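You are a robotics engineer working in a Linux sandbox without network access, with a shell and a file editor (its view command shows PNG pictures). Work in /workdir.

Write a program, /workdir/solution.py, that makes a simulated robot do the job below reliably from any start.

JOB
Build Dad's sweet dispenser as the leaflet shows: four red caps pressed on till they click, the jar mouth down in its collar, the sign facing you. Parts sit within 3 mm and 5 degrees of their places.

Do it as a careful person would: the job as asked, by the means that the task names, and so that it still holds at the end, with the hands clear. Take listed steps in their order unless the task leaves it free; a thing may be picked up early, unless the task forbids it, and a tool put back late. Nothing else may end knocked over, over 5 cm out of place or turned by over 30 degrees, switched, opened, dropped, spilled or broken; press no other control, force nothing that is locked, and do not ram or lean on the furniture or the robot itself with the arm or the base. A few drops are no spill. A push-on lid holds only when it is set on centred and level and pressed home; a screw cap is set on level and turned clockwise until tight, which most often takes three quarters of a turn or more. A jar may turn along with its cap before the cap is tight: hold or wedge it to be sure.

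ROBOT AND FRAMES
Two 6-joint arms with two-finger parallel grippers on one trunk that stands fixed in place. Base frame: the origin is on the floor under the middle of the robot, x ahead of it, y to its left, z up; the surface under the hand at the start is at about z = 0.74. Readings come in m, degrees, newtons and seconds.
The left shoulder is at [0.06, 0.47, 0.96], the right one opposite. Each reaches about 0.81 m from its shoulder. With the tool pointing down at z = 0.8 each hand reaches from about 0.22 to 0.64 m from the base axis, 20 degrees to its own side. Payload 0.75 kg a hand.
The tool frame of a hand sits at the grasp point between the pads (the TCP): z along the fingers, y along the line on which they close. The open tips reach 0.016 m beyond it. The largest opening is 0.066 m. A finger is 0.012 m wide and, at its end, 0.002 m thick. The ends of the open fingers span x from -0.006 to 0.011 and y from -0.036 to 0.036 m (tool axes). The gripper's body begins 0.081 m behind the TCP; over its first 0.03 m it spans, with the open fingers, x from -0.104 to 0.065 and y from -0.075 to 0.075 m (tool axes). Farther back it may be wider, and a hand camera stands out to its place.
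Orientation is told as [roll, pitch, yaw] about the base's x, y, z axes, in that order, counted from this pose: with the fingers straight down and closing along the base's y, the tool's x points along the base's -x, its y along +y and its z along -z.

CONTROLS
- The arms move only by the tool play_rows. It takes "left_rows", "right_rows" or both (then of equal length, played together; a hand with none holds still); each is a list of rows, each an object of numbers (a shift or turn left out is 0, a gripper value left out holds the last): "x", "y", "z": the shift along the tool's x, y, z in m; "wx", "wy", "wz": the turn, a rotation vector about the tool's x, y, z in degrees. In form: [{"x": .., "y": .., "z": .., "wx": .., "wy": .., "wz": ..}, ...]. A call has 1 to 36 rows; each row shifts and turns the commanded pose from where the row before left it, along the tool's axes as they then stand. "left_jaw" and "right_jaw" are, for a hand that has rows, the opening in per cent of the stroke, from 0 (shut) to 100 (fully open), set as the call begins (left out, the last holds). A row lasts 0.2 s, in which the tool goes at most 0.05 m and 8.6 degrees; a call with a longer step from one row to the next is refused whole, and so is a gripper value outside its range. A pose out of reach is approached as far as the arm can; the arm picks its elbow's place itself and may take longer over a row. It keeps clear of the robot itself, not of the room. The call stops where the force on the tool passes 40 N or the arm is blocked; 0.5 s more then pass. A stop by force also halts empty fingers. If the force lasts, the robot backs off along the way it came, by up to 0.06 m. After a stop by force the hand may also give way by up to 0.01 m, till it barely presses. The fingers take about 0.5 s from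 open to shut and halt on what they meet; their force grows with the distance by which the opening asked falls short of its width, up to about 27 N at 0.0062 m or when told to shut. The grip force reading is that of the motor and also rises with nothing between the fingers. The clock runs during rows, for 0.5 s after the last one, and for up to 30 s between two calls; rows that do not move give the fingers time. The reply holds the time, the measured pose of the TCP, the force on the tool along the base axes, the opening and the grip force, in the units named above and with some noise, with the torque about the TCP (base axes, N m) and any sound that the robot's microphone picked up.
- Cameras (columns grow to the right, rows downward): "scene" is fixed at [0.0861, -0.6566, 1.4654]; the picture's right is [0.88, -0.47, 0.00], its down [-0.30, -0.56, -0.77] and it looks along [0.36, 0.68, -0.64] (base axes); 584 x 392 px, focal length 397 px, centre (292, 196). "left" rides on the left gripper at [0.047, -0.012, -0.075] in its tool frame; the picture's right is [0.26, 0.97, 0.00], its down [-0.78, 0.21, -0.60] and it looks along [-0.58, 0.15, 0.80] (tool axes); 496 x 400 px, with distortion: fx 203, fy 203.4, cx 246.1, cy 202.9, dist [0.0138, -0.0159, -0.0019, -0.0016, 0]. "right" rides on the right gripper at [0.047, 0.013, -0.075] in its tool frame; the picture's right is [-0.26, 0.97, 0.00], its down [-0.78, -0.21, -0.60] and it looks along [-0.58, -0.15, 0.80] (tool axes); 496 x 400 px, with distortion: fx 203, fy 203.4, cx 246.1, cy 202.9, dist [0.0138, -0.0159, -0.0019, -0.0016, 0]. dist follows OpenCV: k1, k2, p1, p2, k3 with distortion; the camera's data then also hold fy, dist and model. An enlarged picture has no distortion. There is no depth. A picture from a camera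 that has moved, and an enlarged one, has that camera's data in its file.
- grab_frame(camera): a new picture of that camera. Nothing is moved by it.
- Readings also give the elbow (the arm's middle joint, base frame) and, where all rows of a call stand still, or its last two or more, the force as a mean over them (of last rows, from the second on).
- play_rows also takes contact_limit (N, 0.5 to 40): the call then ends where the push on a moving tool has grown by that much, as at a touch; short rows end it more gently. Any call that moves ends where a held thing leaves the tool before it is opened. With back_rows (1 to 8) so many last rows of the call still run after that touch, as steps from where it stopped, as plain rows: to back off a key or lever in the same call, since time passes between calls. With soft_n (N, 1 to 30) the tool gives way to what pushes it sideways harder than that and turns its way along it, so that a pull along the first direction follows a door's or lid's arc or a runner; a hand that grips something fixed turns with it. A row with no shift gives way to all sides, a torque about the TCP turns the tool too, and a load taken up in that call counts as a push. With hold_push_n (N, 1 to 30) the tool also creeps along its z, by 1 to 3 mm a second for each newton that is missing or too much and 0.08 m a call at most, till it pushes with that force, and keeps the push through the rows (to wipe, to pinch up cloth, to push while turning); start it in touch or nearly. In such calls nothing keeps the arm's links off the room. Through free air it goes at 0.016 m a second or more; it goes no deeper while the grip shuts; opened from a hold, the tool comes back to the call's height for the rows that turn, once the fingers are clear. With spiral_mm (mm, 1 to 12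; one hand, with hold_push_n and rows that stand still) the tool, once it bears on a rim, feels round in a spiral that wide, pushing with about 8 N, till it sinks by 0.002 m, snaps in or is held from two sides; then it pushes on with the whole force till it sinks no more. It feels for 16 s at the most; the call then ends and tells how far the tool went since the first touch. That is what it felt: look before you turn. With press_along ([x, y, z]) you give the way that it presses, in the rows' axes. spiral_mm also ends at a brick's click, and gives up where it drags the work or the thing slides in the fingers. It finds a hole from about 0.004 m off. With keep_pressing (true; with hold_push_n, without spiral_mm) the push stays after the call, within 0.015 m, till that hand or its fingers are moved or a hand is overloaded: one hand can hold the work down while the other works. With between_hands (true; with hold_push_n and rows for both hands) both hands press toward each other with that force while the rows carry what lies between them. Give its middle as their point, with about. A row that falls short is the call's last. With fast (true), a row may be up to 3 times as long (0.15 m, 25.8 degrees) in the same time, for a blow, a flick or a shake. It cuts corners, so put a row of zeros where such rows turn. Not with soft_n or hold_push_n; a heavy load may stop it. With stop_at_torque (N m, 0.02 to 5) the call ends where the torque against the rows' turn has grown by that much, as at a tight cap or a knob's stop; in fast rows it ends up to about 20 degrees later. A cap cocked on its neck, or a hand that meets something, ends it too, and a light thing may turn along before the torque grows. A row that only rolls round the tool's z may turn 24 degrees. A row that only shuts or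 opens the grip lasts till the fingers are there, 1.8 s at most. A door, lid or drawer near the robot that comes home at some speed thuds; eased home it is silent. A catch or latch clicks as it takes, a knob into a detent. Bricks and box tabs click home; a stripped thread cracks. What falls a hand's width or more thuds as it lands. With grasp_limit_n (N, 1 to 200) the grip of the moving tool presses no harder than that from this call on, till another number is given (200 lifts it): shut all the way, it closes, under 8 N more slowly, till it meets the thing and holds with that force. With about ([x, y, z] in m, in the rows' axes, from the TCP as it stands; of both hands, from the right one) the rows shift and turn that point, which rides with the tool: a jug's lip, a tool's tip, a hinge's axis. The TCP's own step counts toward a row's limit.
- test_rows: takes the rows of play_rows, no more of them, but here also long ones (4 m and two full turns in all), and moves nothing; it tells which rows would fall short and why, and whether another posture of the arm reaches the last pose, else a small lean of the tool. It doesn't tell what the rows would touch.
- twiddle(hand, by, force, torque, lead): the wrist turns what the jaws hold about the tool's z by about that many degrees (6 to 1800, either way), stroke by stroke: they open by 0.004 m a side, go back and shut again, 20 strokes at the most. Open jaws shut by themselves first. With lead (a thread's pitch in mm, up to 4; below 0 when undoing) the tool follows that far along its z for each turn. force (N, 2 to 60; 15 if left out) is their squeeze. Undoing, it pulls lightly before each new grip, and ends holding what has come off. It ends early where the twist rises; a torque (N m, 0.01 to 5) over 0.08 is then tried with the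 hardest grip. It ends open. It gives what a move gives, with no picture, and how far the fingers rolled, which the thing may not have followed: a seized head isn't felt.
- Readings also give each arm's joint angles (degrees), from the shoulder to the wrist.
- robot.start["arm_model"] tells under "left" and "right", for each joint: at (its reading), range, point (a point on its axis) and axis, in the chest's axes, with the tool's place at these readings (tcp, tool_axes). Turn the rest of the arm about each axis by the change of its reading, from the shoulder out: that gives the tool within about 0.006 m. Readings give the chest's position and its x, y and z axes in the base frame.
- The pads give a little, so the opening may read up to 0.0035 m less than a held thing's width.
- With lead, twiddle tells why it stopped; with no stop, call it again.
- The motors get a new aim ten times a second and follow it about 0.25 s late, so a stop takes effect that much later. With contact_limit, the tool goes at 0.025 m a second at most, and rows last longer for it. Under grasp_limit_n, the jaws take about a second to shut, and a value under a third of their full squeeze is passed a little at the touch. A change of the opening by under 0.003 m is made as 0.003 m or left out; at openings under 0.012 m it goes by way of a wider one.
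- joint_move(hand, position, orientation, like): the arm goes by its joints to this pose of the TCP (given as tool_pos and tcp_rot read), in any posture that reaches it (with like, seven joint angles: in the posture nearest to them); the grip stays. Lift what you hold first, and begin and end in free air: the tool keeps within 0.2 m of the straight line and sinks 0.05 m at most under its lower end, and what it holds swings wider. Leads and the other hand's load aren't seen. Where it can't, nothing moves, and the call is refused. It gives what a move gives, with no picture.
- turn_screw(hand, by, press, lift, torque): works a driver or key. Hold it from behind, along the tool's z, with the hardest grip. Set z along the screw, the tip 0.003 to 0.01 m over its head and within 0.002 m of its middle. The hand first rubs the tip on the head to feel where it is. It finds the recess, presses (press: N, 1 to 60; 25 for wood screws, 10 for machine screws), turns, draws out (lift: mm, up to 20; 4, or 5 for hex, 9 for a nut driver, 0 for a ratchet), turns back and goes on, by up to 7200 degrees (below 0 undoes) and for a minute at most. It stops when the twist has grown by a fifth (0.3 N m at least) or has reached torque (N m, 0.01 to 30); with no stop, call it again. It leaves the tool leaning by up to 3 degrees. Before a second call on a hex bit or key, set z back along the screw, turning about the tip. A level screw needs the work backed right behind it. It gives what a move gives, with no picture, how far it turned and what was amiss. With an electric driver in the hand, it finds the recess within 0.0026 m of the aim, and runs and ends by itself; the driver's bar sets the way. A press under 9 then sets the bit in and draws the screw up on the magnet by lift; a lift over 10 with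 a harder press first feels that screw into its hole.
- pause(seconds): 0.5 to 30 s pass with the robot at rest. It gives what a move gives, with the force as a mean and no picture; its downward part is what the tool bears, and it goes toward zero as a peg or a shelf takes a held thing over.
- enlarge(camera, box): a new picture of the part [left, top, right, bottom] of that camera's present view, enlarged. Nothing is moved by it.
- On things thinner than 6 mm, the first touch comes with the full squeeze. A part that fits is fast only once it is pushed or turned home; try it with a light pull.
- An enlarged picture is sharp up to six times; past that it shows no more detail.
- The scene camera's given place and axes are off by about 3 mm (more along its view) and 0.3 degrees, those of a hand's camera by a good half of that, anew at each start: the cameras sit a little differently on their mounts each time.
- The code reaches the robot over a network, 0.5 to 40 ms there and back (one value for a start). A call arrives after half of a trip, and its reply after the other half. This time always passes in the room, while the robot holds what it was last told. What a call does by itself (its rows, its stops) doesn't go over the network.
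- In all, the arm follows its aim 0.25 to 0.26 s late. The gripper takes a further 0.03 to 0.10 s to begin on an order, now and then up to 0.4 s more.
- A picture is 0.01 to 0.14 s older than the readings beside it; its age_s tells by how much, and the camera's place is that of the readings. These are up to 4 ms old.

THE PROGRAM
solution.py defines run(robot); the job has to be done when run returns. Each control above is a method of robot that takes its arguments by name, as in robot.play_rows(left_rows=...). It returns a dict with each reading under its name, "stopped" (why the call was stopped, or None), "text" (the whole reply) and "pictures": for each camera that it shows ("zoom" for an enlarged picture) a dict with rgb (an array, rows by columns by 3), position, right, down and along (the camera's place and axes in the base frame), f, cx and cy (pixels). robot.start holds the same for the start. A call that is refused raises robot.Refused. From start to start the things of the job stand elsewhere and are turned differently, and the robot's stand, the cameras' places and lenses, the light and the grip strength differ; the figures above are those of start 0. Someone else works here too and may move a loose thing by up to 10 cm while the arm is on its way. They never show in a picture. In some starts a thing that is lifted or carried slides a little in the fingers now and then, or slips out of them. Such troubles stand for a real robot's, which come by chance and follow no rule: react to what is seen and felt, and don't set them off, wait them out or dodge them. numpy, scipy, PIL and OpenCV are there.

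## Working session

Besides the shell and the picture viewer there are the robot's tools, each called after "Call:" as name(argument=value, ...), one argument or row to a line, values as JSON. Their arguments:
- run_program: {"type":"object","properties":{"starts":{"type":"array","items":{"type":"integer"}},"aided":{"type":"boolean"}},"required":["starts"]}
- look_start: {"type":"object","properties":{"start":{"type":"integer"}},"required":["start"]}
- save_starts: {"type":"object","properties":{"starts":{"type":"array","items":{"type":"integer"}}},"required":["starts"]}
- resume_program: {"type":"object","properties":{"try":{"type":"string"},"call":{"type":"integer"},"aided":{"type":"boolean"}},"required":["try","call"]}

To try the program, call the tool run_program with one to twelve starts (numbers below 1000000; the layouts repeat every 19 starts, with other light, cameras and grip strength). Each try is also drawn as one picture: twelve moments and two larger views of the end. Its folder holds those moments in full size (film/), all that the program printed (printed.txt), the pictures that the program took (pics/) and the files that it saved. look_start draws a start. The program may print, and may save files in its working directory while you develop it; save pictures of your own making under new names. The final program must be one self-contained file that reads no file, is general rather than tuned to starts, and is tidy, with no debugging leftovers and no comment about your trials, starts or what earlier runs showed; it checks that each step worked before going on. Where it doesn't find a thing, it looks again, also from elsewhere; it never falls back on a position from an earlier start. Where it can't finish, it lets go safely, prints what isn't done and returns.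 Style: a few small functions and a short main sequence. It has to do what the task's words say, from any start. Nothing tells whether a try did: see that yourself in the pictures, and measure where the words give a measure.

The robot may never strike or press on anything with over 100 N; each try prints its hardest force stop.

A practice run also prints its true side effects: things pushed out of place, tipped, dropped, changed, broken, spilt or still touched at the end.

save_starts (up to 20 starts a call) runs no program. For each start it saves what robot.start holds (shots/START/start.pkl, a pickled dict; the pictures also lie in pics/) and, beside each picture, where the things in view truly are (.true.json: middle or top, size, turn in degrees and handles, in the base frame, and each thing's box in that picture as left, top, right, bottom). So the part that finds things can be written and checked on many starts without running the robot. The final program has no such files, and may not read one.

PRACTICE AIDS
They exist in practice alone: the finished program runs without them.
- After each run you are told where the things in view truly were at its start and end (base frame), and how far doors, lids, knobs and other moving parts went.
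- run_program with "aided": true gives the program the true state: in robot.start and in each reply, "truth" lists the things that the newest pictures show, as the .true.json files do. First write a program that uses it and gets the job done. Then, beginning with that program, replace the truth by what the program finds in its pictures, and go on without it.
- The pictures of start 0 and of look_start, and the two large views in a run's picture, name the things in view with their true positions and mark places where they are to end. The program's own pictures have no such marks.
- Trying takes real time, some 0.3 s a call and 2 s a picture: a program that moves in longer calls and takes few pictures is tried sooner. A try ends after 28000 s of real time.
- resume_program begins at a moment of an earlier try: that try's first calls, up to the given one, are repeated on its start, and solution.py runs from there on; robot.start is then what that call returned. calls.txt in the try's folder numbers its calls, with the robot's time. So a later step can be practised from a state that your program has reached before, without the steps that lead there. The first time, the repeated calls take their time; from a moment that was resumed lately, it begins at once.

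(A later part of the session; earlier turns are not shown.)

Call:
run_program(
  starts=[96,98,100,102,104,106,108,109,110,111,113],
)

```text
start 96: the program ran to its end; ended at 1916 s after 991 calls; force stops 0; side effects: none; picture: runs/044_start96/film.png
truly, at the start (base frame, m): oak dispenser base middle [0.553, 0.0, 0.759], turned -90.0 degrees; sweet chute middle [0.545, 0.225, 0.765], turned -90.0 degrees; grooved side board middle [0.545, 0.34, 0.816], turned -90.0 degrees; grooved side board middle [0.545, 0.41, 0.816], turned -90.0 degrees; dosing drum middle [0.399, 0.257, 0.773], turned -90.0 degrees; dispenser panel middle [0.58, -0.27, 0.78], turned -90.0 degrees; acrylic pane middle [0.58, -0.362, 0.78], turned -90.0 degrees; collared top plate middle [0.402, -0.218, 0.759], turned 30.0 degrees; upturned glass jar middle [0.419, -0.362, 0.793], turned -16.0 degrees; sweet dish middle [0.383, 0.409, 0.755], turned -122.0 degrees; chalkboard sign middle [0.58, -0.178, 0.773], turned -90.0 degrees; dowel cap middle [0.51, -0.162, 0.754], turned -90.0 degrees; dowel cap middle [0.483, -0.322, 0.754], turned -179.0 degrees; dowel cap middle [0.51, -0.222, 0.754], turned -90.0 degrees; dowel cap middle [0.51, -0.282, 0.754], turned -90.0 degrees; woodwork tray middle [0.475, 0.31, 0.759], turned -90.0 degrees
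truly, at the end (base frame, m): oak dispenser base middle [0.365, 0.013, 0.759], turned -90.0 degrees; sweet chute middle [0.39, 0.013, 0.789], turned -89.0 degrees; grooved side board middle [0.39, -0.021, 0.824], turned 90.0 degrees; grooved side board middle [0.389, 0.047, 0.824], turned -90.0 degrees; dosing drum middle [0.39, 0.006, 0.844], turned -89.0 degrees; acrylic pane middle [0.356, 0.013, 0.84], turned -90.0 degrees; collared top plate middle [0.389, 0.013, 0.883], turned -89.0 degrees; upturned glass jar middle [0.389, 0.012, 0.929], turned 91.0 degrees; sweet dish middle [0.314, 0.012, 0.774], turned -158.0 degrees; chalkboard sign middle [0.304, -0.054, 0.783], turned -90.0 degrees; dowel cap middle [0.37, -0.021, 0.89], turned -43.0 degrees; dowel cap middle [0.409, 0.047, 0.89], turned 78.0 degrees; dowel cap middle [0.41, -0.021, 0.89], turned 30.0 degrees; dowel cap middle [0.369, 0.047, 0.89], turned 133.0 degrees
Mishap: the right arm was stopped: stopped in row 7 (right hand): the held thing left the tool; the commanded pose is now the measured one
Mishap: the base does not stand as planned
Mishap: the dish does not go in
Mishap: no clear way for the left arm
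Mishap: the dish does not stand as planned
Mishap: the dish does not go in
The dispenser is built.

start 98: the program ran to its end; ended at 358 s after 160 calls; force stops 0; side effects: none; picture: runs/044_start98/film.png
truly, at the start (base frame, m): oak dispenser base middle [0.537, -0.095, 0.759], turned -92.0 degrees; sweet chute middle [0.545, 0.125, 0.765], turned -90.0 degrees; grooved side board middle [0.545, 0.24, 0.816], turned -90.0 degrees; grooved side board middle [0.545, 0.31, 0.816], turned -90.0 degrees; dosing drum middle [0.399, 0.158, 0.773], turned -90.0 degrees; dispenser panel middle [0.58, -0.37, 0.78], turned -90.0 degrees; acrylic pane middle [0.58, -0.462, 0.78], turned -90.0 degrees; collared top plate middle [0.422, -0.326, 0.759], turned -55.0 degrees; upturned glass jar middle [0.396, -0.43, 0.793], turned -84.0 degrees; sweet dish middle [0.446, 0.327, 0.755], turned 37.0 degrees; chalkboard sign middle [0.58, -0.278, 0.773], turned -90.0 degrees; dowel cap middle [0.51, -0.262, 0.754], turned -90.0 degrees; dowel cap middle [0.453, -0.419, 0.754], turned 13.0 degrees; dowel cap middle [0.51, -0.322, 0.754], turned -90.0 degrees; dowel cap middle [0.51, -0.382, 0.754], turned -90.0 degrees; woodwork tray middle [0.475, 0.21, 0.759], turned -90.0 degrees
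truly, at the end (base frame, m): oak dispenser base middle [0.361, -0.049, 0.759], turned -89.0 degrees; sweet chute middle [0.535, 0.188, 0.765], turned -88.0 degrees; grooved side board middle [0.545, 0.24, 0.816], turned -90.0 degrees; grooved side board middle [0.545, 0.31, 0.816], turned -90.0 degrees; dosing drum middle [0.399, 0.158, 0.773], turned -90.0 degrees; dispenser panel middle [0.58, -0.37, 0.78], turned -90.0 degrees; acrylic pane middle [0.58, -0.462, 0.78], turned -90.0 degrees; collared top plate middle [0.422, -0.326, 0.759], turned -55.0 degrees; upturned glass jar middle [0.396, -0.43, 0.793], turned -84.0 degrees; sweet dish middle [0.446, 0.327, 0.755], turned 37.0 degrees; chalkboard sign middle [0.58, -0.278, 0.773], turned -90.0 degrees; dowel cap middle [0.51, -0.262, 0.754], turned -90.0 degrees; dowel cap middle [0.453, -0.419, 0.754], turned 13.0 degrees; dowel cap middle [0.51, -0.322, 0.754], turned -90.0 degrees; dowel cap middle [0.51, -0.382, 0.754], turned -90.0 degrees; fittings tray middle [0.475, -0.37, 0.751], turned -90.0 degrees
Mishap: the chute is not where it was
Mishap: no grip takes the chute to its place
Mishap: no grip takes the chute to its place
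Mishap: no grip takes the chute to its place
Mishap: no grip takes the chute to its place
Mishap: no grip takes the chute to its place
Mishap: no grip takes the chute to its place
Stopped: no grip takes the chute to its place
Not in place: chute, right side board, left side board, drum, acrylic pane, back panel, top plate, cap 1, cap 2, cap 3, cap 4, jar, dish, sign

start 100: the program ran to its end; ended at 1745 s after 904 calls; force stops 0; side effects: none; picture: runs/044_start100/film.png
truly, at the start (base frame, m): oak dispenser base middle [0.511, -0.135, 0.759], turned -77.0 degrees; sweet chute middle [0.545, 0.075, 0.765], turned -90.0 degrees; grooved side board middle [0.545, 0.19, 0.816], turned -90.0 degrees; grooved side board middle [0.545, 0.26, 0.816], turned -90.0 degrees; dosing drum middle [0.399, 0.107, 0.773], turned -90.0 degrees; dispenser panel middle [0.58, -0.42, 0.78], turned -90.0 degrees; acrylic pane middle [0.58, -0.512, 0.78], turned -90.0 degrees; collared top plate middle [0.4, -0.34, 0.759], turned -90.0 degrees; upturned glass jar middle [0.389, -0.537, 0.793], turned 179.0 degrees; sweet dish middle [0.44, 0.276, 0.755], turned -158.0 degrees; chalkboard sign middle [0.58, -0.328, 0.773], turned -90.0 degrees; dowel cap middle [0.51, -0.312, 0.754], turned -90.0 degrees; dowel cap middle [0.51, -0.492, 0.754], turned -90.0 degrees; dowel cap middle [0.51, -0.372, 0.754], turned -90.0 degrees; dowel cap middle [0.505, -0.453, 0.754], turned -23.0 degrees; fittings tray middle [0.475, -0.42, 0.751], turned -90.0 degrees
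truly, at the end (base frame, m): oak dispenser base middle [0.369, -0.102, 0.759], turned -90.0 degrees; sweet chute middle [0.395, -0.102, 0.789], turned -90.0 degrees; grooved side board middle [0.395, -0.067, 0.824], turned -90.0 degrees; grooved side board middle [0.395, -0.135, 0.824], turned 90.0 degrees; dosing drum middle [0.395, -0.109, 0.844], turned -90.0 degrees; acrylic pane middle [0.361, -0.101, 0.84], turned -90.0 degrees; collared top plate middle [0.394, -0.101, 0.883], turned 90.0 degrees; upturned glass jar middle [0.393, -0.1, 0.929], turned 90.0 degrees; sweet dish middle [0.319, -0.103, 0.774], turned -99.0 degrees; chalkboard sign middle [0.308, -0.168, 0.783], turned -90.0 degrees; dowel cap middle [0.375, -0.135, 0.89], turned 60.0 degrees; dowel cap middle [0.375, -0.067, 0.89], turned -149.0 degrees; dowel cap middle [0.415, -0.135, 0.89], turned -59.0 degrees; dowel cap middle [0.415, -0.067, 0.89], turned 177.0 degrees; fittings tray middle [0.476, -0.42, 0.751], turned -90.0 degrees
Mishap: the cap 2 does not go in
The dispenser is built.

start 102: the program ran to its end; ended at 1558 s after 800 calls; force stops 0; side effects: none; picture: runs/044_start102/film.png
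truly, at the start (base frame, m): oak dispenser base middle [0.426, -0.079, 0.759], turned -95.0 degrees; sweet chute middle [0.452, 0.13, 0.765], turned -89.0 degrees; grooved side board middle [0.45, 0.245, 0.816], turned -89.0 degrees; grooved side board middle [0.448, 0.315, 0.816], turned -89.0 degrees; dosing drum middle [0.306, 0.16, 0.773], turned -89.0 degrees; dispenser panel middle [0.48, -0.37, 0.78], turned -90.0 degrees; acrylic pane middle [0.48, -0.462, 0.78], turned -90.0 degrees; collared top plate middle [0.3, -0.29, 0.759], turned -90.0 degrees; upturned glass jar middle [0.286, -0.485, 0.793], turned 28.0 degrees; sweet dish middle [0.327, 0.321, 0.755], turned -107.0 degrees; chalkboard sign middle [0.48, -0.278, 0.773], turned -90.0 degrees; dowel cap middle [0.41, -0.262, 0.754], turned -90.0 degrees; dowel cap middle [0.336, -0.367, 0.754], turned 124.0 degrees; dowel cap middle [0.41, -0.322, 0.754], turned -90.0 degrees; dowel cap middle [0.337, -0.427, 0.754], turned -82.0 degrees; woodwork tray middle [0.38, 0.214, 0.759], turned -89.0 degrees
truly, at the end (base frame, m): oak dispenser base middle [0.365, -0.051, 0.759], turned -90.0 degrees; sweet chute middle [0.39, -0.051, 0.789], turned -89.0 degrees; grooved side board middle [0.39, -0.085, 0.824], turned 90.0 degrees; grooved side board middle [0.39, -0.017, 0.824], turned -90.0 degrees; dosing drum middle [0.39, -0.058, 0.844], turned -90.0 degrees; acrylic pane middle [0.356, -0.051, 0.84], turned 90.0 degrees; collared top plate middle [0.389, -0.05, 0.883], turned 91.0 degrees; upturned glass jar middle [0.388, -0.05, 0.929], turned 1.0 degrees; sweet dish middle [0.314, -0.051, 0.774], turned -31.0 degrees; chalkboard sign middle [0.304, -0.117, 0.783], turned -90.0 degrees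; dowel cap middle [0.37, -0.017, 0.89], turned -166.0 degrees; dowel cap middle [0.41, -0.017, 0.89], turned 34.0 degrees; dowel cap middle [0.37, -0.085, 0.89], turned 166.0 degrees; dowel cap middle [0.41, -0.085, 0.89], turned 142.0 degrees; fittings tray middle [0.376, -0.37, 0.751], turned -90.0 degrees; woodwork tray middle [0.378, 0.214, 0.759], turned -89.0 degrees
The dispenser is built.

start 104: the program ran to its end; ended at 1727 s after 872 calls; force stops 0; side effects: none; picture: runs/044_start104/film.png
truly, at the start (base frame, m): oak dispenser base middle [0.462, -0.076, 0.759], turned 156.0 degrees; sweet chute middle [0.495, 0.125, 0.765], turned -90.0 degrees; grooved side board middle [0.495, 0.24, 0.816], turned -90.0 degrees; grooved side board middle [0.495, 0.31, 0.816], turned -90.0 degrees; dosing drum middle [0.349, 0.158, 0.773], turned -90.0 degrees; dispenser panel middle [0.53, -0.37, 0.78], turned -90.0 degrees; acrylic pane middle [0.53, -0.462, 0.78], turned -90.0 degrees; collared top plate middle [0.353, -0.302, 0.759], turned 81.0 degrees; upturned glass jar middle [0.322, -0.462, 0.793], turned -161.0 degrees; sweet dish middle [0.376, 0.33, 0.755], turned -33.0 degrees; chalkboard sign middle [0.53, -0.278, 0.773], turned -90.0 degrees; dowel cap middle [0.46, -0.262, 0.754], turned -90.0 degrees; dowel cap middle [0.405, -0.422, 0.754], turned -123.0 degrees; dowel cap middle [0.46, -0.322, 0.754], turned -90.0 degrees; dowel cap middle [0.43, -0.381, 0.754], turned -69.0 degrees; woodwork tray middle [0.425, 0.21, 0.759], turned -90.0 degrees
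truly, at the end (base frame, m): oak dispenser base middle [0.361, -0.052, 0.759], turned -89.0 degrees; sweet chute middle [0.387, -0.052, 0.789], turned -89.0 degrees; grooved side board middle [0.386, -0.017, 0.824], turned -89.0 degrees; grooved side board middle [0.387, -0.086, 0.824], turned 91.0 degrees; dosing drum middle [0.386, -0.059, 0.844], turned -89.0 degrees; acrylic pane middle [0.353, -0.052, 0.84], turned 91.0 degrees; collared top plate middle [0.387, -0.051, 0.883], turned -89.0 degrees; upturned glass jar middle [0.387, -0.05, 0.929], turned 0.0 degrees; sweet dish middle [0.311, -0.053, 0.774], turned -153.0 degrees; chalkboard sign middle [0.3, -0.119, 0.783], turned -89.0 degrees; dowel cap middle [0.366, -0.018, 0.89], turned 136.0 degrees; dowel cap middle [0.407, -0.085, 0.89], turned 130.0 degrees; dowel cap middle [0.367, -0.086, 0.89], turned 76.0 degrees; dowel cap middle [0.406, -0.017, 0.89], turned 95.0 degrees; fittings tray middle [0.426, -0.37, 0.751], turned -90.0 degrees
The dispenser is built.

start 106: the program ran to its end; ended at 2321 s after 1152 calls; force stops 0; side effects: cd dish broken; picture: runs/044_start106/film.png
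truly, at the start (base frame, m): oak dispenser base middle [0.458, -0.021, 0.759], turned 79.0 degrees; sweet chute middle [0.496, 0.178, 0.765], turned -89.0 degrees; grooved side board middle [0.494, 0.293, 0.816], turned -89.0 degrees; grooved side board middle [0.494, 0.363, 0.816], turned -89.0 degrees; dosing drum middle [0.35, 0.209, 0.773], turned -89.0 degrees; dispenser panel middle [0.53, -0.32, 0.78], turned -90.0 degrees; acrylic pane middle [0.53, -0.412, 0.78], turned -90.0 degrees; collared top plate middle [0.35, -0.24, 0.759], turned -90.0 degrees; upturned glass jar middle [0.343, -0.339, 0.793], turned -40.0 degrees; sweet dish middle [0.366, 0.367, 0.755], turned -70.0 degrees; chalkboard sign middle [0.53, -0.228, 0.773], turned -90.0 degrees; dowel cap middle [0.46, -0.212, 0.754], turned -90.0 degrees; dowel cap middle [0.46, -0.272, 0.754], turned -90.0 degrees; woodwork tray middle [0.425, 0.262, 0.759], turned -89.0 degrees; fittings tray middle [0.425, -0.32, 0.751], turned -90.0 degrees
truly, at the end (base frame, m): oak dispenser base middle [0.361, -0.002, 0.759], turned -91.0 degrees; sweet chute middle [0.386, -0.003, 0.789], turned -91.0 degrees; grooved side board middle [0.385, -0.037, 0.824], turned 89.0 degrees; grooved side board middle [0.386, 0.031, 0.824], turned -91.0 degrees; dosing drum middle [0.385, -0.011, 0.844], turned -91.0 degrees; acrylic pane middle [0.352, -0.002, 0.84], turned 89.0 degrees; collared top plate middle [0.384, -0.004, 0.883], turned 89.0 degrees; upturned glass jar middle [0.383, -0.005, 0.929], turned -90.0 degrees; sweet dish middle [-8.206, 4.144, -59.996], turned 141.0 degrees; chalkboard sign middle [0.531, -0.228, 0.773], turned -90.0 degrees; dowel cap middle [0.365, -0.037, 0.89], turned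 44.0 degrees; dowel cap middle [0.405, -0.037, 0.89], turned 89.0 degrees; fittings tray middle [0.426, -0.32, 0.751], turned -90.0 degrees; woodwork tray middle [0.425, 0.262, 0.759], turned -89.0 degrees
Mishap: the dish does not go in
Mishap: the dish has slipped out of the fingers
Mishap: the dish is not to be found
Mishap: the dish is not to be found
Mishap: the dish is not to be found
Mishap: the dish is not to be found
Mishap: the dish is not to be found
Stopped: the dish is not to be found
Not in place: dish, sign

start 108: the program ran to its end; ended at 2750 s after 1326 calls; force stops 0; side effects: none; picture: runs/044_start108/film.png
truly, at the start (base frame, m): oak dispenser base middle [0.519, 0.018, 0.759], turned -76.0 degrees; sweet chute middle [0.546, 0.23, 0.765], turned -90.0 degrees; grooved side board middle [0.546, 0.345, 0.816], turned -90.0 degrees; grooved side board middle [0.545, 0.415, 0.816], turned -90.0 degrees; dosing drum middle [0.4, 0.262, 0.773], turned -90.0 degrees; dispenser panel middle [0.58, -0.27, 0.78], turned -90.0 degrees; acrylic pane middle [0.58, -0.362, 0.78], turned -90.0 degrees; collared top plate middle [0.425, -0.217, 0.759], turned -136.0 degrees; upturned glass jar middle [0.358, -0.377, 0.793], turned -109.0 degrees; sweet dish middle [0.434, 0.393, 0.755], turned 18.0 degrees; chalkboard sign middle [0.58, -0.178, 0.773], turned -90.0 degrees; dowel cap middle [0.51, -0.162, 0.754], turned -90.0 degrees; dowel cap middle [0.435, -0.367, 0.754], turned 148.0 degrees; dowel cap middle [0.51, -0.222, 0.754], turned -90.0 degrees; dowel cap middle [0.478, -0.338, 0.754], turned -23.0 degrees; fittings tray middle [0.475, -0.27, 0.751], turned -90.0 degrees
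truly, at the end (base frame, m): oak dispenser base middle [0.37, 0.017, 0.759], turned -90.0 degrees; sweet chute middle [0.395, 0.016, 0.789], turned -90.0 degrees; grooved side board middle [0.394, -0.017, 0.824], turned 90.0 degrees; grooved side board middle [0.395, 0.051, 0.824], turned -90.0 degrees; dosing drum middle [0.395, 0.01, 0.844], turned -90.0 degrees; acrylic pane middle [0.361, 0.016, 0.84], turned -90.0 degrees; collared top plate middle [0.394, 0.016, 0.883], turned 90.0 degrees; upturned glass jar middle [0.393, 0.015, 0.929], turned -179.0 degrees; sweet dish middle [0.319, 0.016, 0.774], turned -73.0 degrees; chalkboard sign middle [0.308, -0.05, 0.783], turned -90.0 degrees; dowel cap middle [0.374, -0.018, 0.89], turned -31.0 degrees; dowel cap middle [0.414, -0.017, 0.89], turned 29.0 degrees; woodwork tray middle [0.477, 0.314, 0.759], turned -89.0 degrees
Mishap: the back panel is not to be found
Mishap: the back panel is not to be found
Mishap: the back panel is not to be found
Mishap: the back panel is not to be found
Mishap: the back panel is not to be found
Mishap: the back panel is not to be found
Mishap: the back panel is not to be found
Stopped: the back panel is not to be found
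Not in place: back panel

start 109: the program ran to its end; ended at 1635 s after 802 calls; force stops 0; side effects: none; picture: runs/044_start109/film.png
truly, at the start (base frame, m): oak dispenser base middle [0.414, -0.008, 0.759], turned -171.0 degrees; sweet chute middle [0.447, 0.175, 0.765], turned -89.0 degrees; grooved side board middle [0.446, 0.29, 0.816], turned -89.0 degrees; grooved side board middle [0.446, 0.36, 0.816], turned -89.0 degrees; dosing drum middle [0.301, 0.206, 0.773], turned -89.0 degrees; dispenser panel middle [0.48, -0.32, 0.78], turned -90.0 degrees; acrylic pane middle [0.48, -0.412, 0.78], turned -90.0 degrees; collared top plate middle [0.3, -0.24, 0.759], turned -90.0 degrees; upturned glass jar middle [0.314, -0.44, 0.793], turned 1.0 degrees; sweet dish middle [0.288, 0.329, 0.755], turned 9.0 degrees; chalkboard sign middle [0.48, -0.228, 0.773], turned -90.0 degrees; dowel cap middle [0.41, -0.212, 0.754], turned -90.0 degrees; dowel cap middle [0.376, -0.392, 0.754], turned -114.0 degrees; dowel cap middle [0.41, -0.272, 0.754], turned -90.0 degrees; dowel cap middle [0.372, -0.329, 0.754], turned 36.0 degrees; fittings tray middle [0.375, -0.32, 0.751], turned -90.0 degrees
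truly, at the end (base frame, m): oak dispenser base middle [0.355, -0.002, 0.759], turned -89.0 degrees; sweet chute middle [0.381, -0.002, 0.789], turned -89.0 degrees; grooved side board middle [0.38, 0.032, 0.824], turned -89.0 degrees; grooved side board middle [0.38, -0.036, 0.824], turned 91.0 degrees; dosing drum middle [0.38, -0.01, 0.844], turned -89.0 degrees; dispenser panel middle [0.414, -0.001, 0.84], turned -89.0 degrees; acrylic pane middle [0.346, -0.002, 0.84], turned 91.0 degrees; collared top plate middle [0.379, -0.001, 0.883], turned 91.0 degrees; upturned glass jar middle [0.38, 0.0, 0.929], turned 3.0 degrees; sweet dish middle [0.305, -0.003, 0.774], turned -95.0 degrees; chalkboard sign middle [0.294, -0.069, 0.783], turned -90.0 degrees; dowel cap middle [0.36, -0.036, 0.89], turned 13.0 degrees; dowel cap middle [0.4, 0.033, 0.89], turned 20.0 degrees; dowel cap middle [0.4, -0.035, 0.89], turned 61.0 degrees; dowel cap middle [0.36, 0.032, 0.89], turned -159.0 degrees; fittings tray middle [0.372, -0.321, 0.751], turned -90.0 degrees
The dispenser is built.

start 110: the program ran to its end; ended at 1594 s after 812 calls; force stops 0; side effects: none; picture: runs/044_start110/film.png
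truly, at the start (base frame, m): oak dispenser base middle [0.516, 0.012, 0.759], turned 15.0 degrees; sweet chute middle [0.545, 0.225, 0.765], turned -90.0 degrees; grooved side board middle [0.545, 0.34, 0.816], turned -90.0 degrees; grooved side board middle [0.545, 0.41, 0.816], turned -90.0 degrees; dosing drum middle [0.399, 0.258, 0.773], turned -90.0 degrees; dispenser panel middle [0.577, -0.282, 0.78], turned -94.0 degrees; acrylic pane middle [0.57, -0.373, 0.78], turned -94.0 degrees; collared top plate middle [0.403, -0.189, 0.759], turned -94.0 degrees; upturned glass jar middle [0.397, -0.275, 0.793], turned -4.0 degrees; sweet dish middle [0.419, 0.377, 0.755], turned -20.0 degrees; chalkboard sign middle [0.583, -0.19, 0.773], turned -94.0 degrees; dowel cap middle [0.514, -0.169, 0.754], turned -94.0 degrees; dowel cap middle [0.462, -0.299, 0.754], turned -12.0 degrees; dowel cap middle [0.51, -0.229, 0.754], turned -94.0 degrees; dowel cap middle [0.506, -0.289, 0.754], turned -94.0 degrees; woodwork tray middle [0.475, 0.31, 0.759], turned -90.0 degrees
truly, at the end (base frame, m): oak dispenser base middle [0.362, 0.005, 0.759], turned -94.0 degrees; sweet chute middle [0.388, 0.003, 0.789], turned -94.0 degrees; grooved side board middle [0.39, 0.037, 0.824], turned -94.0 degrees; grooved side board middle [0.384, -0.031, 0.824], turned 86.0 degrees; dosing drum middle [0.386, -0.004, 0.844], turned -94.0 degrees; acrylic pane middle [0.353, 0.006, 0.84], turned 86.0 degrees; collared top plate middle [0.386, 0.004, 0.883], turned 86.0 degrees; upturned glass jar middle [0.385, 0.005, 0.929], turned -94.0 degrees; sweet dish middle [0.313, 0.008, 0.774], turned -175.0 degrees; chalkboard sign middle [0.296, -0.056, 0.783], turned -94.0 degrees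; dowel cap middle [0.365, -0.029, 0.89], turned 7.0 degrees; dowel cap middle [0.409, 0.036, 0.89], turned -77.0 degrees; dowel cap middle [0.404, -0.032, 0.89], turned 81.0 degrees; dowel cap middle [0.37, 0.039, 0.89], turned -84.0 degrees; woodwork tray middle [0.475, 0.31, 0.759], turned -90.0 degrees
The dispenser is built.

start 111: the program ran to its end; ended at 1461 s after 759 calls; force stops 0; side effects: none; picture: runs/044_start111/film.png
truly, at the start (base frame, m): oak dispenser base middle [0.492, 0.011, 0.759], turned -92.0 degrees; sweet chute middle [0.495, 0.225, 0.765], turned -90.0 degrees; grooved side board middle [0.495, 0.34, 0.816], turned -90.0 degrees; grooved side board middle [0.495, 0.41, 0.816], turned -90.0 degrees; dosing drum middle [0.349, 0.257, 0.773], turned -90.0 degrees; dispenser panel middle [0.53, -0.27, 0.78], turned -90.0 degrees; acrylic pane middle [0.53, -0.362, 0.78], turned -90.0 degrees; collared top plate middle [0.35, -0.19, 0.759], turned -90.0 degrees; upturned glass jar middle [0.327, -0.37, 0.793], turned -62.0 degrees; sweet dish middle [0.368, 0.402, 0.755], turned -63.0 degrees; chalkboard sign middle [0.53, -0.178, 0.773], turned -90.0 degrees; dowel cap middle [0.46, -0.162, 0.754], turned -90.0 degrees; dowel cap middle [0.417, -0.271, 0.754], turned -55.0 degrees; dowel cap middle [0.46, -0.222, 0.754], turned -90.0 degrees; dowel cap middle [0.421, -0.362, 0.754], turned -57.0 degrees; fittings tray middle [0.425, -0.27, 0.751], turned -90.0 degrees
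truly, at the end (base frame, m): oak dispenser base middle [0.368, 0.018, 0.759], turned -91.0 degrees; sweet chute middle [0.393, 0.017, 0.789], turned -91.0 degrees; grooved side board middle [0.393, 0.052, 0.824], turned -91.0 degrees; grooved side board middle [0.392, -0.017, 0.824], turned 89.0 degrees; dosing drum middle [0.392, 0.01, 0.844], turned -91.0 degrees; acrylic pane middle [0.359, 0.018, 0.84], turned 89.0 degrees; collared top plate middle [0.392, 0.018, 0.883], turned -91.0 degrees; upturned glass jar middle [0.391, 0.018, 0.929], turned 90.0 degrees; sweet dish middle [0.318, 0.018, 0.774], turned 10.0 degrees; chalkboard sign middle [0.306, -0.047, 0.783], turned -91.0 degrees; dowel cap middle [0.372, -0.016, 0.89], turned 178.0 degrees; dowel cap middle [0.373, 0.052, 0.89], turned 164.0 degrees; dowel cap middle [0.412, -0.017, 0.89], turned 29.0 degrees; dowel cap middle [0.413, 0.051, 0.89], turned -163.0 degrees; woodwork tray middle [0.424, 0.31, 0.759], turned -90.0 degrees; fittings tray middle [0.424, -0.271, 0.751], turned -90.0 degrees
The dispenser is built.

start 113: the program ran to its end; ended at 1897 s after 971 calls; force stops 0; side effects: none; picture: runs/044_start113/film.png
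truly, at the start (base frame, m): oak dispenser base middle [0.544, -0.026, 0.759], turned 77.0 degrees; sweet chute middle [0.545, 0.175, 0.765], turned -90.0 degrees; grooved side board middle [0.545, 0.29, 0.816], turned -90.0 degrees; grooved side board middle [0.545, 0.36, 0.816], turned -90.0 degrees; dosing drum middle [0.399, 0.207, 0.773], turned -90.0 degrees; dispenser panel middle [0.58, -0.32, 0.78], turned -90.0 degrees; acrylic pane middle [0.58, -0.412, 0.78], turned -90.0 degrees; collared top plate middle [0.399, -0.279, 0.759], turned -139.0 degrees; upturned glass jar middle [0.36, -0.39, 0.793], turned 180.0 degrees; sweet dish middle [0.425, 0.329, 0.755], turned -30.0 degrees; chalkboard sign middle [0.58, -0.228, 0.773], turned -90.0 degrees; dowel cap middle [0.51, -0.212, 0.754], turned -90.0 degrees; dowel cap middle [0.51, -0.392, 0.754], turned -90.0 degrees; dowel cap middle [0.51, -0.272, 0.754], turned -90.0 degrees; dowel cap middle [0.494, -0.353, 0.754], turned 149.0 degrees; woodwork tray middle [0.475, 0.26, 0.759], turned -90.0 degrees
truly, at the end (base frame, m): oak dispenser base middle [0.358, 0.0, 0.759], turned -89.0 degrees; sweet chute middle [0.383, 0.0, 0.789], turned -89.0 degrees; grooved side board middle [0.383, -0.034, 0.824], turned 91.0 degrees; grooved side board middle [0.382, 0.035, 0.824], turned -89.0 degrees; dosing drum middle [0.383, -0.008, 0.844], turned -88.0 degrees; acrylic pane middle [0.348, 0.0, 0.84], turned 91.0 degrees; collared top plate middle [0.383, 0.001, 0.883], turned 91.0 degrees; upturned glass jar middle [0.382, 0.001, 0.929], turned 180.0 degrees; sweet dish middle [0.308, -0.001, 0.774], turned -117.0 degrees; chalkboard sign middle [0.296, -0.067, 0.783], turned -89.0 degrees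; dowel cap middle [0.363, -0.034, 0.89], turned -73.0 degrees; dowel cap middle [0.403, -0.033, 0.89], turned 168.0 degrees; dowel cap middle [0.362, 0.034, 0.89], turned -114.0 degrees; dowel cap middle [0.402, 0.035, 0.89], turned -28.0 degrees
Mishap: the right arm was stopped: stopped in row 7 (right hand): the held thing left the tool; the commanded pose is now the measured one
Mishap: the cap 2 does not go in
Mishap: the right arm was stopped: stopped in row 7 (right hand): the held thing left the tool; the commanded pose is now the measured one
The dispenser is built.
```

```bash
cd /workdir; python3 sm.py 044 | sed -E 's/<(#[0-9]+) (back panel is not to be found|no grip takes chute to its place|dish is not to be found)>/<\1>/g; s/\{snap\}/+/g; s/right arm was stopped: stopped in row/STOP/g'; grep -h review runs/044_*/log.txt | grep -v state | awk '{ $1=""; $2=""; print }' | sed 's/\] \[/|/' | python3 -c "
import sys,re,collections
d=collections.defaultdict(list)
for l in sys.stdin:
    m=re.match(r'\s*(.*?) \[(.*?)\|(.*)\]',l); s=[float(x) for x in m.group(2).split()]; d[m.group(1)].append('%.0f'%max(s) if s else '-')
for k,v in d.items(): print(k,' '.join(v))"
```

```text
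044_start100 dragR che#79L*v che#120Rv rid#162L*v rid#189Rv led#235Lv drm#274L*v drm#304Rv ace#359Rv bal#408Rv toe#457Rv ca1#503Rv+ ca2#550Rv(slid #578 0,26)vv <#584 cap 2 does not go in> ca2#591R*v ca2#611Rv+ ca3#654Rv+ ca4#693Rv+ jar#737Rvv dih#802Lv sin#838Rv DONE
044_start102 dragR che#76Lv rid#118L*v rid#148Rv led#193Lv drm#239L*v drm#267Rv ace#325Rv bal#374Rv toe#423Rv ca1#468Rv+ ca2#517Rv+ ca3#564Rv+ ca4#609Rv+ jar#649Rv dih#697Lv sin#735Rv DONE
044_start104 dragRdragRdragR che#119Lv rid#161L*v rid#198Rv led#247Lv drm#287Lv ace#347Rv bal#396Rv toe#446Rv ca1#488Rv+ ca2#530Rv+ ca3#570Rv+ ca4#620Rv+ jar#662Rvvv dih#763Lv sin#808Rv DONE
044_start106 dragRdragRdragRdragR che#146Lv rid#186Lv led#229Lv drm#274Lv ace#329Rv bal#377Rv toe#430Rv ca1#469Rv+ ca2#514Rv+ ca3#556Rv+ ca4#600Rv+ jar#644Rvv dih#706Lvvv <#745 dish does not go in> <#748 dish has slipped out of fingers>{crash, thud} <#823> <#917> <#991> <#1065> <#1139> LOOSE ['dish', 'sign']
044_start108 dragR che#79Lv rid#123Lv led#164Lv drm#210Lv ace#263Rv bal#312Rv toe#361Rv ca1#402R*v ca1#435Lv+ ca2#478R*v ca2#506Lv+ ca3#551Rv+ ca4#592Rv+ jar#637Rv dih#676Lv sin#717Rv <#836> <#910> <#984> <#1091> <#1165> <#1239> <#1313> LOOSE ['back panel']
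044_start109 dragRdragRdragR che#116Lv rid#159Lv led#201Lv drm#242Lv ace#303Rv bal#350Rv toe#401Rv ca1#451Rv+ ca2#499Rv+ ca3#541Rv+ ca4#584Rv+ jar#629Rv dih#672L(slid #685 6,1)vv sin#739Rv DONE
044_start110 dragLdragLdragL che#126Lv rid#170Lv led#215Lvv drm#275Lv ace#338Rv bal#386Rv toe#433Rv ca1#482Rv+ ca2#523Rv+ ca3#562Rv+ ca4#607Rv+ jar#653Rv dih#695Lv sin#742Rv DONE
044_start111 dragL che#77Lv rid#121Lv led#167Lv drm#213Lv ace#265Rv bal#312Rv toe#359Rv ca1#402Rv+ ca2#445R*v ca2#474Lv+ ca3#520Rv+ ca4#563Rv+ jar#607Rv dih#653Lv sin#696Rv DONE
044_start113 dragR <#67 STOP 7 (right hand): held t>dragRdragRdragRdragR che#168Lv rid#213L*v rid#250Rv led#295Lv drm#332Lv ace#391Rv bal#437Rv(slid #472 0,6)v toe#513Rv ca1#560Rv+ ca2#603Rvv <#623 cap 2 does not go in> ca2#630R*v ca2#648Rv+ ca3#691Rv+ ca4#734Rv+ jar#778R <#789 STOP 7 (right hand): held t> jar#803Rv dih#838L*v dih#873Rv sin#907Rv DONE
044_start96 dragR <#78 STOP 7 (right hand): held t>dragL <#88 base does not stand as planned>dragL che#113Lvv rid#173L*v rid#199Rv led#245Lv drm#291Lv ace#344Rvv bal#410Rv toe#458Rv ca1#502Rv+ ca2#543R*v ca2#572Lv+ ca3#614Rv+ ca4#659Rv+ jar#704Rv dih#747L(slid #761 7,0)vv <#765 dish does not go in> dih#773L*v dih#793L <#800 no clear way for left arm> dih#806L*v dih#819L <#822 dish does not stand as planned> dih#849L(slid #862 6,2)vv <#866 dish does not go in> dih#874L*v dih#893Lv sin#929Rv DONE
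044_start98 dragR che#81L <#84 chute is not where it was> <#97> <#104> <#129> <#136> <#142> <#148> LOOSE ['chute', 'right side board', 'left side board', 'drum', 'acrylic pane', 'back panel', 'top plate', 'cap 1', 'cap 2', 'cap 3', 'cap 4', 'jar', 'dish', 'sign']
chute 9 9 9 8 8 9 9 9 8
right side board 10 9 10 9 9 9 9 9 10
left side board 9 9 10 9 9 9 9 9 10
drum 9 9 9 9 8 8 8 8 8
acrylic pane 9 9 9 10 9 9 9 9 9
back panel - - - 1 - - - - -
top plate 9 9 9 10 9 9 9 9 9
cap 1 9 9 9 8 9 9 9 9 9
cap 2 9 9 9 9 9 9 9 9 9
cap 3 9 9 9 9 9 9 9 9 9
cap 4 9 9 9 9 9 9 9 9 9
jar 9 9 8 8 9 9 9 9 9
dish 10 10 10 9 10 10 10 10 10
sign 10 10 9 10 10 10 10 9 10
```

```bash
cd /workdir; wc -l src/*.py; ls runs | tail -20
```

```text
  218 src/p1_geo.py
  129 src/p2_kit.py
  282 src/p3_arm.py
  179 src/p4_see.py
  390 src/p5_plan.py
  173 src/p6_grip.py
  392 src/p7_job.py
   73 src/p8_main.py
 1836 total
042_start61
043_start76
043_start78
043_start80
043_start82
043_start84
043_start86
043_start88
043_start93
044_start100
044_start102
044_start104
044_start106
044_start108
044_start109
044_start110
044_start111
044_start113
044_start96
044_start98
```

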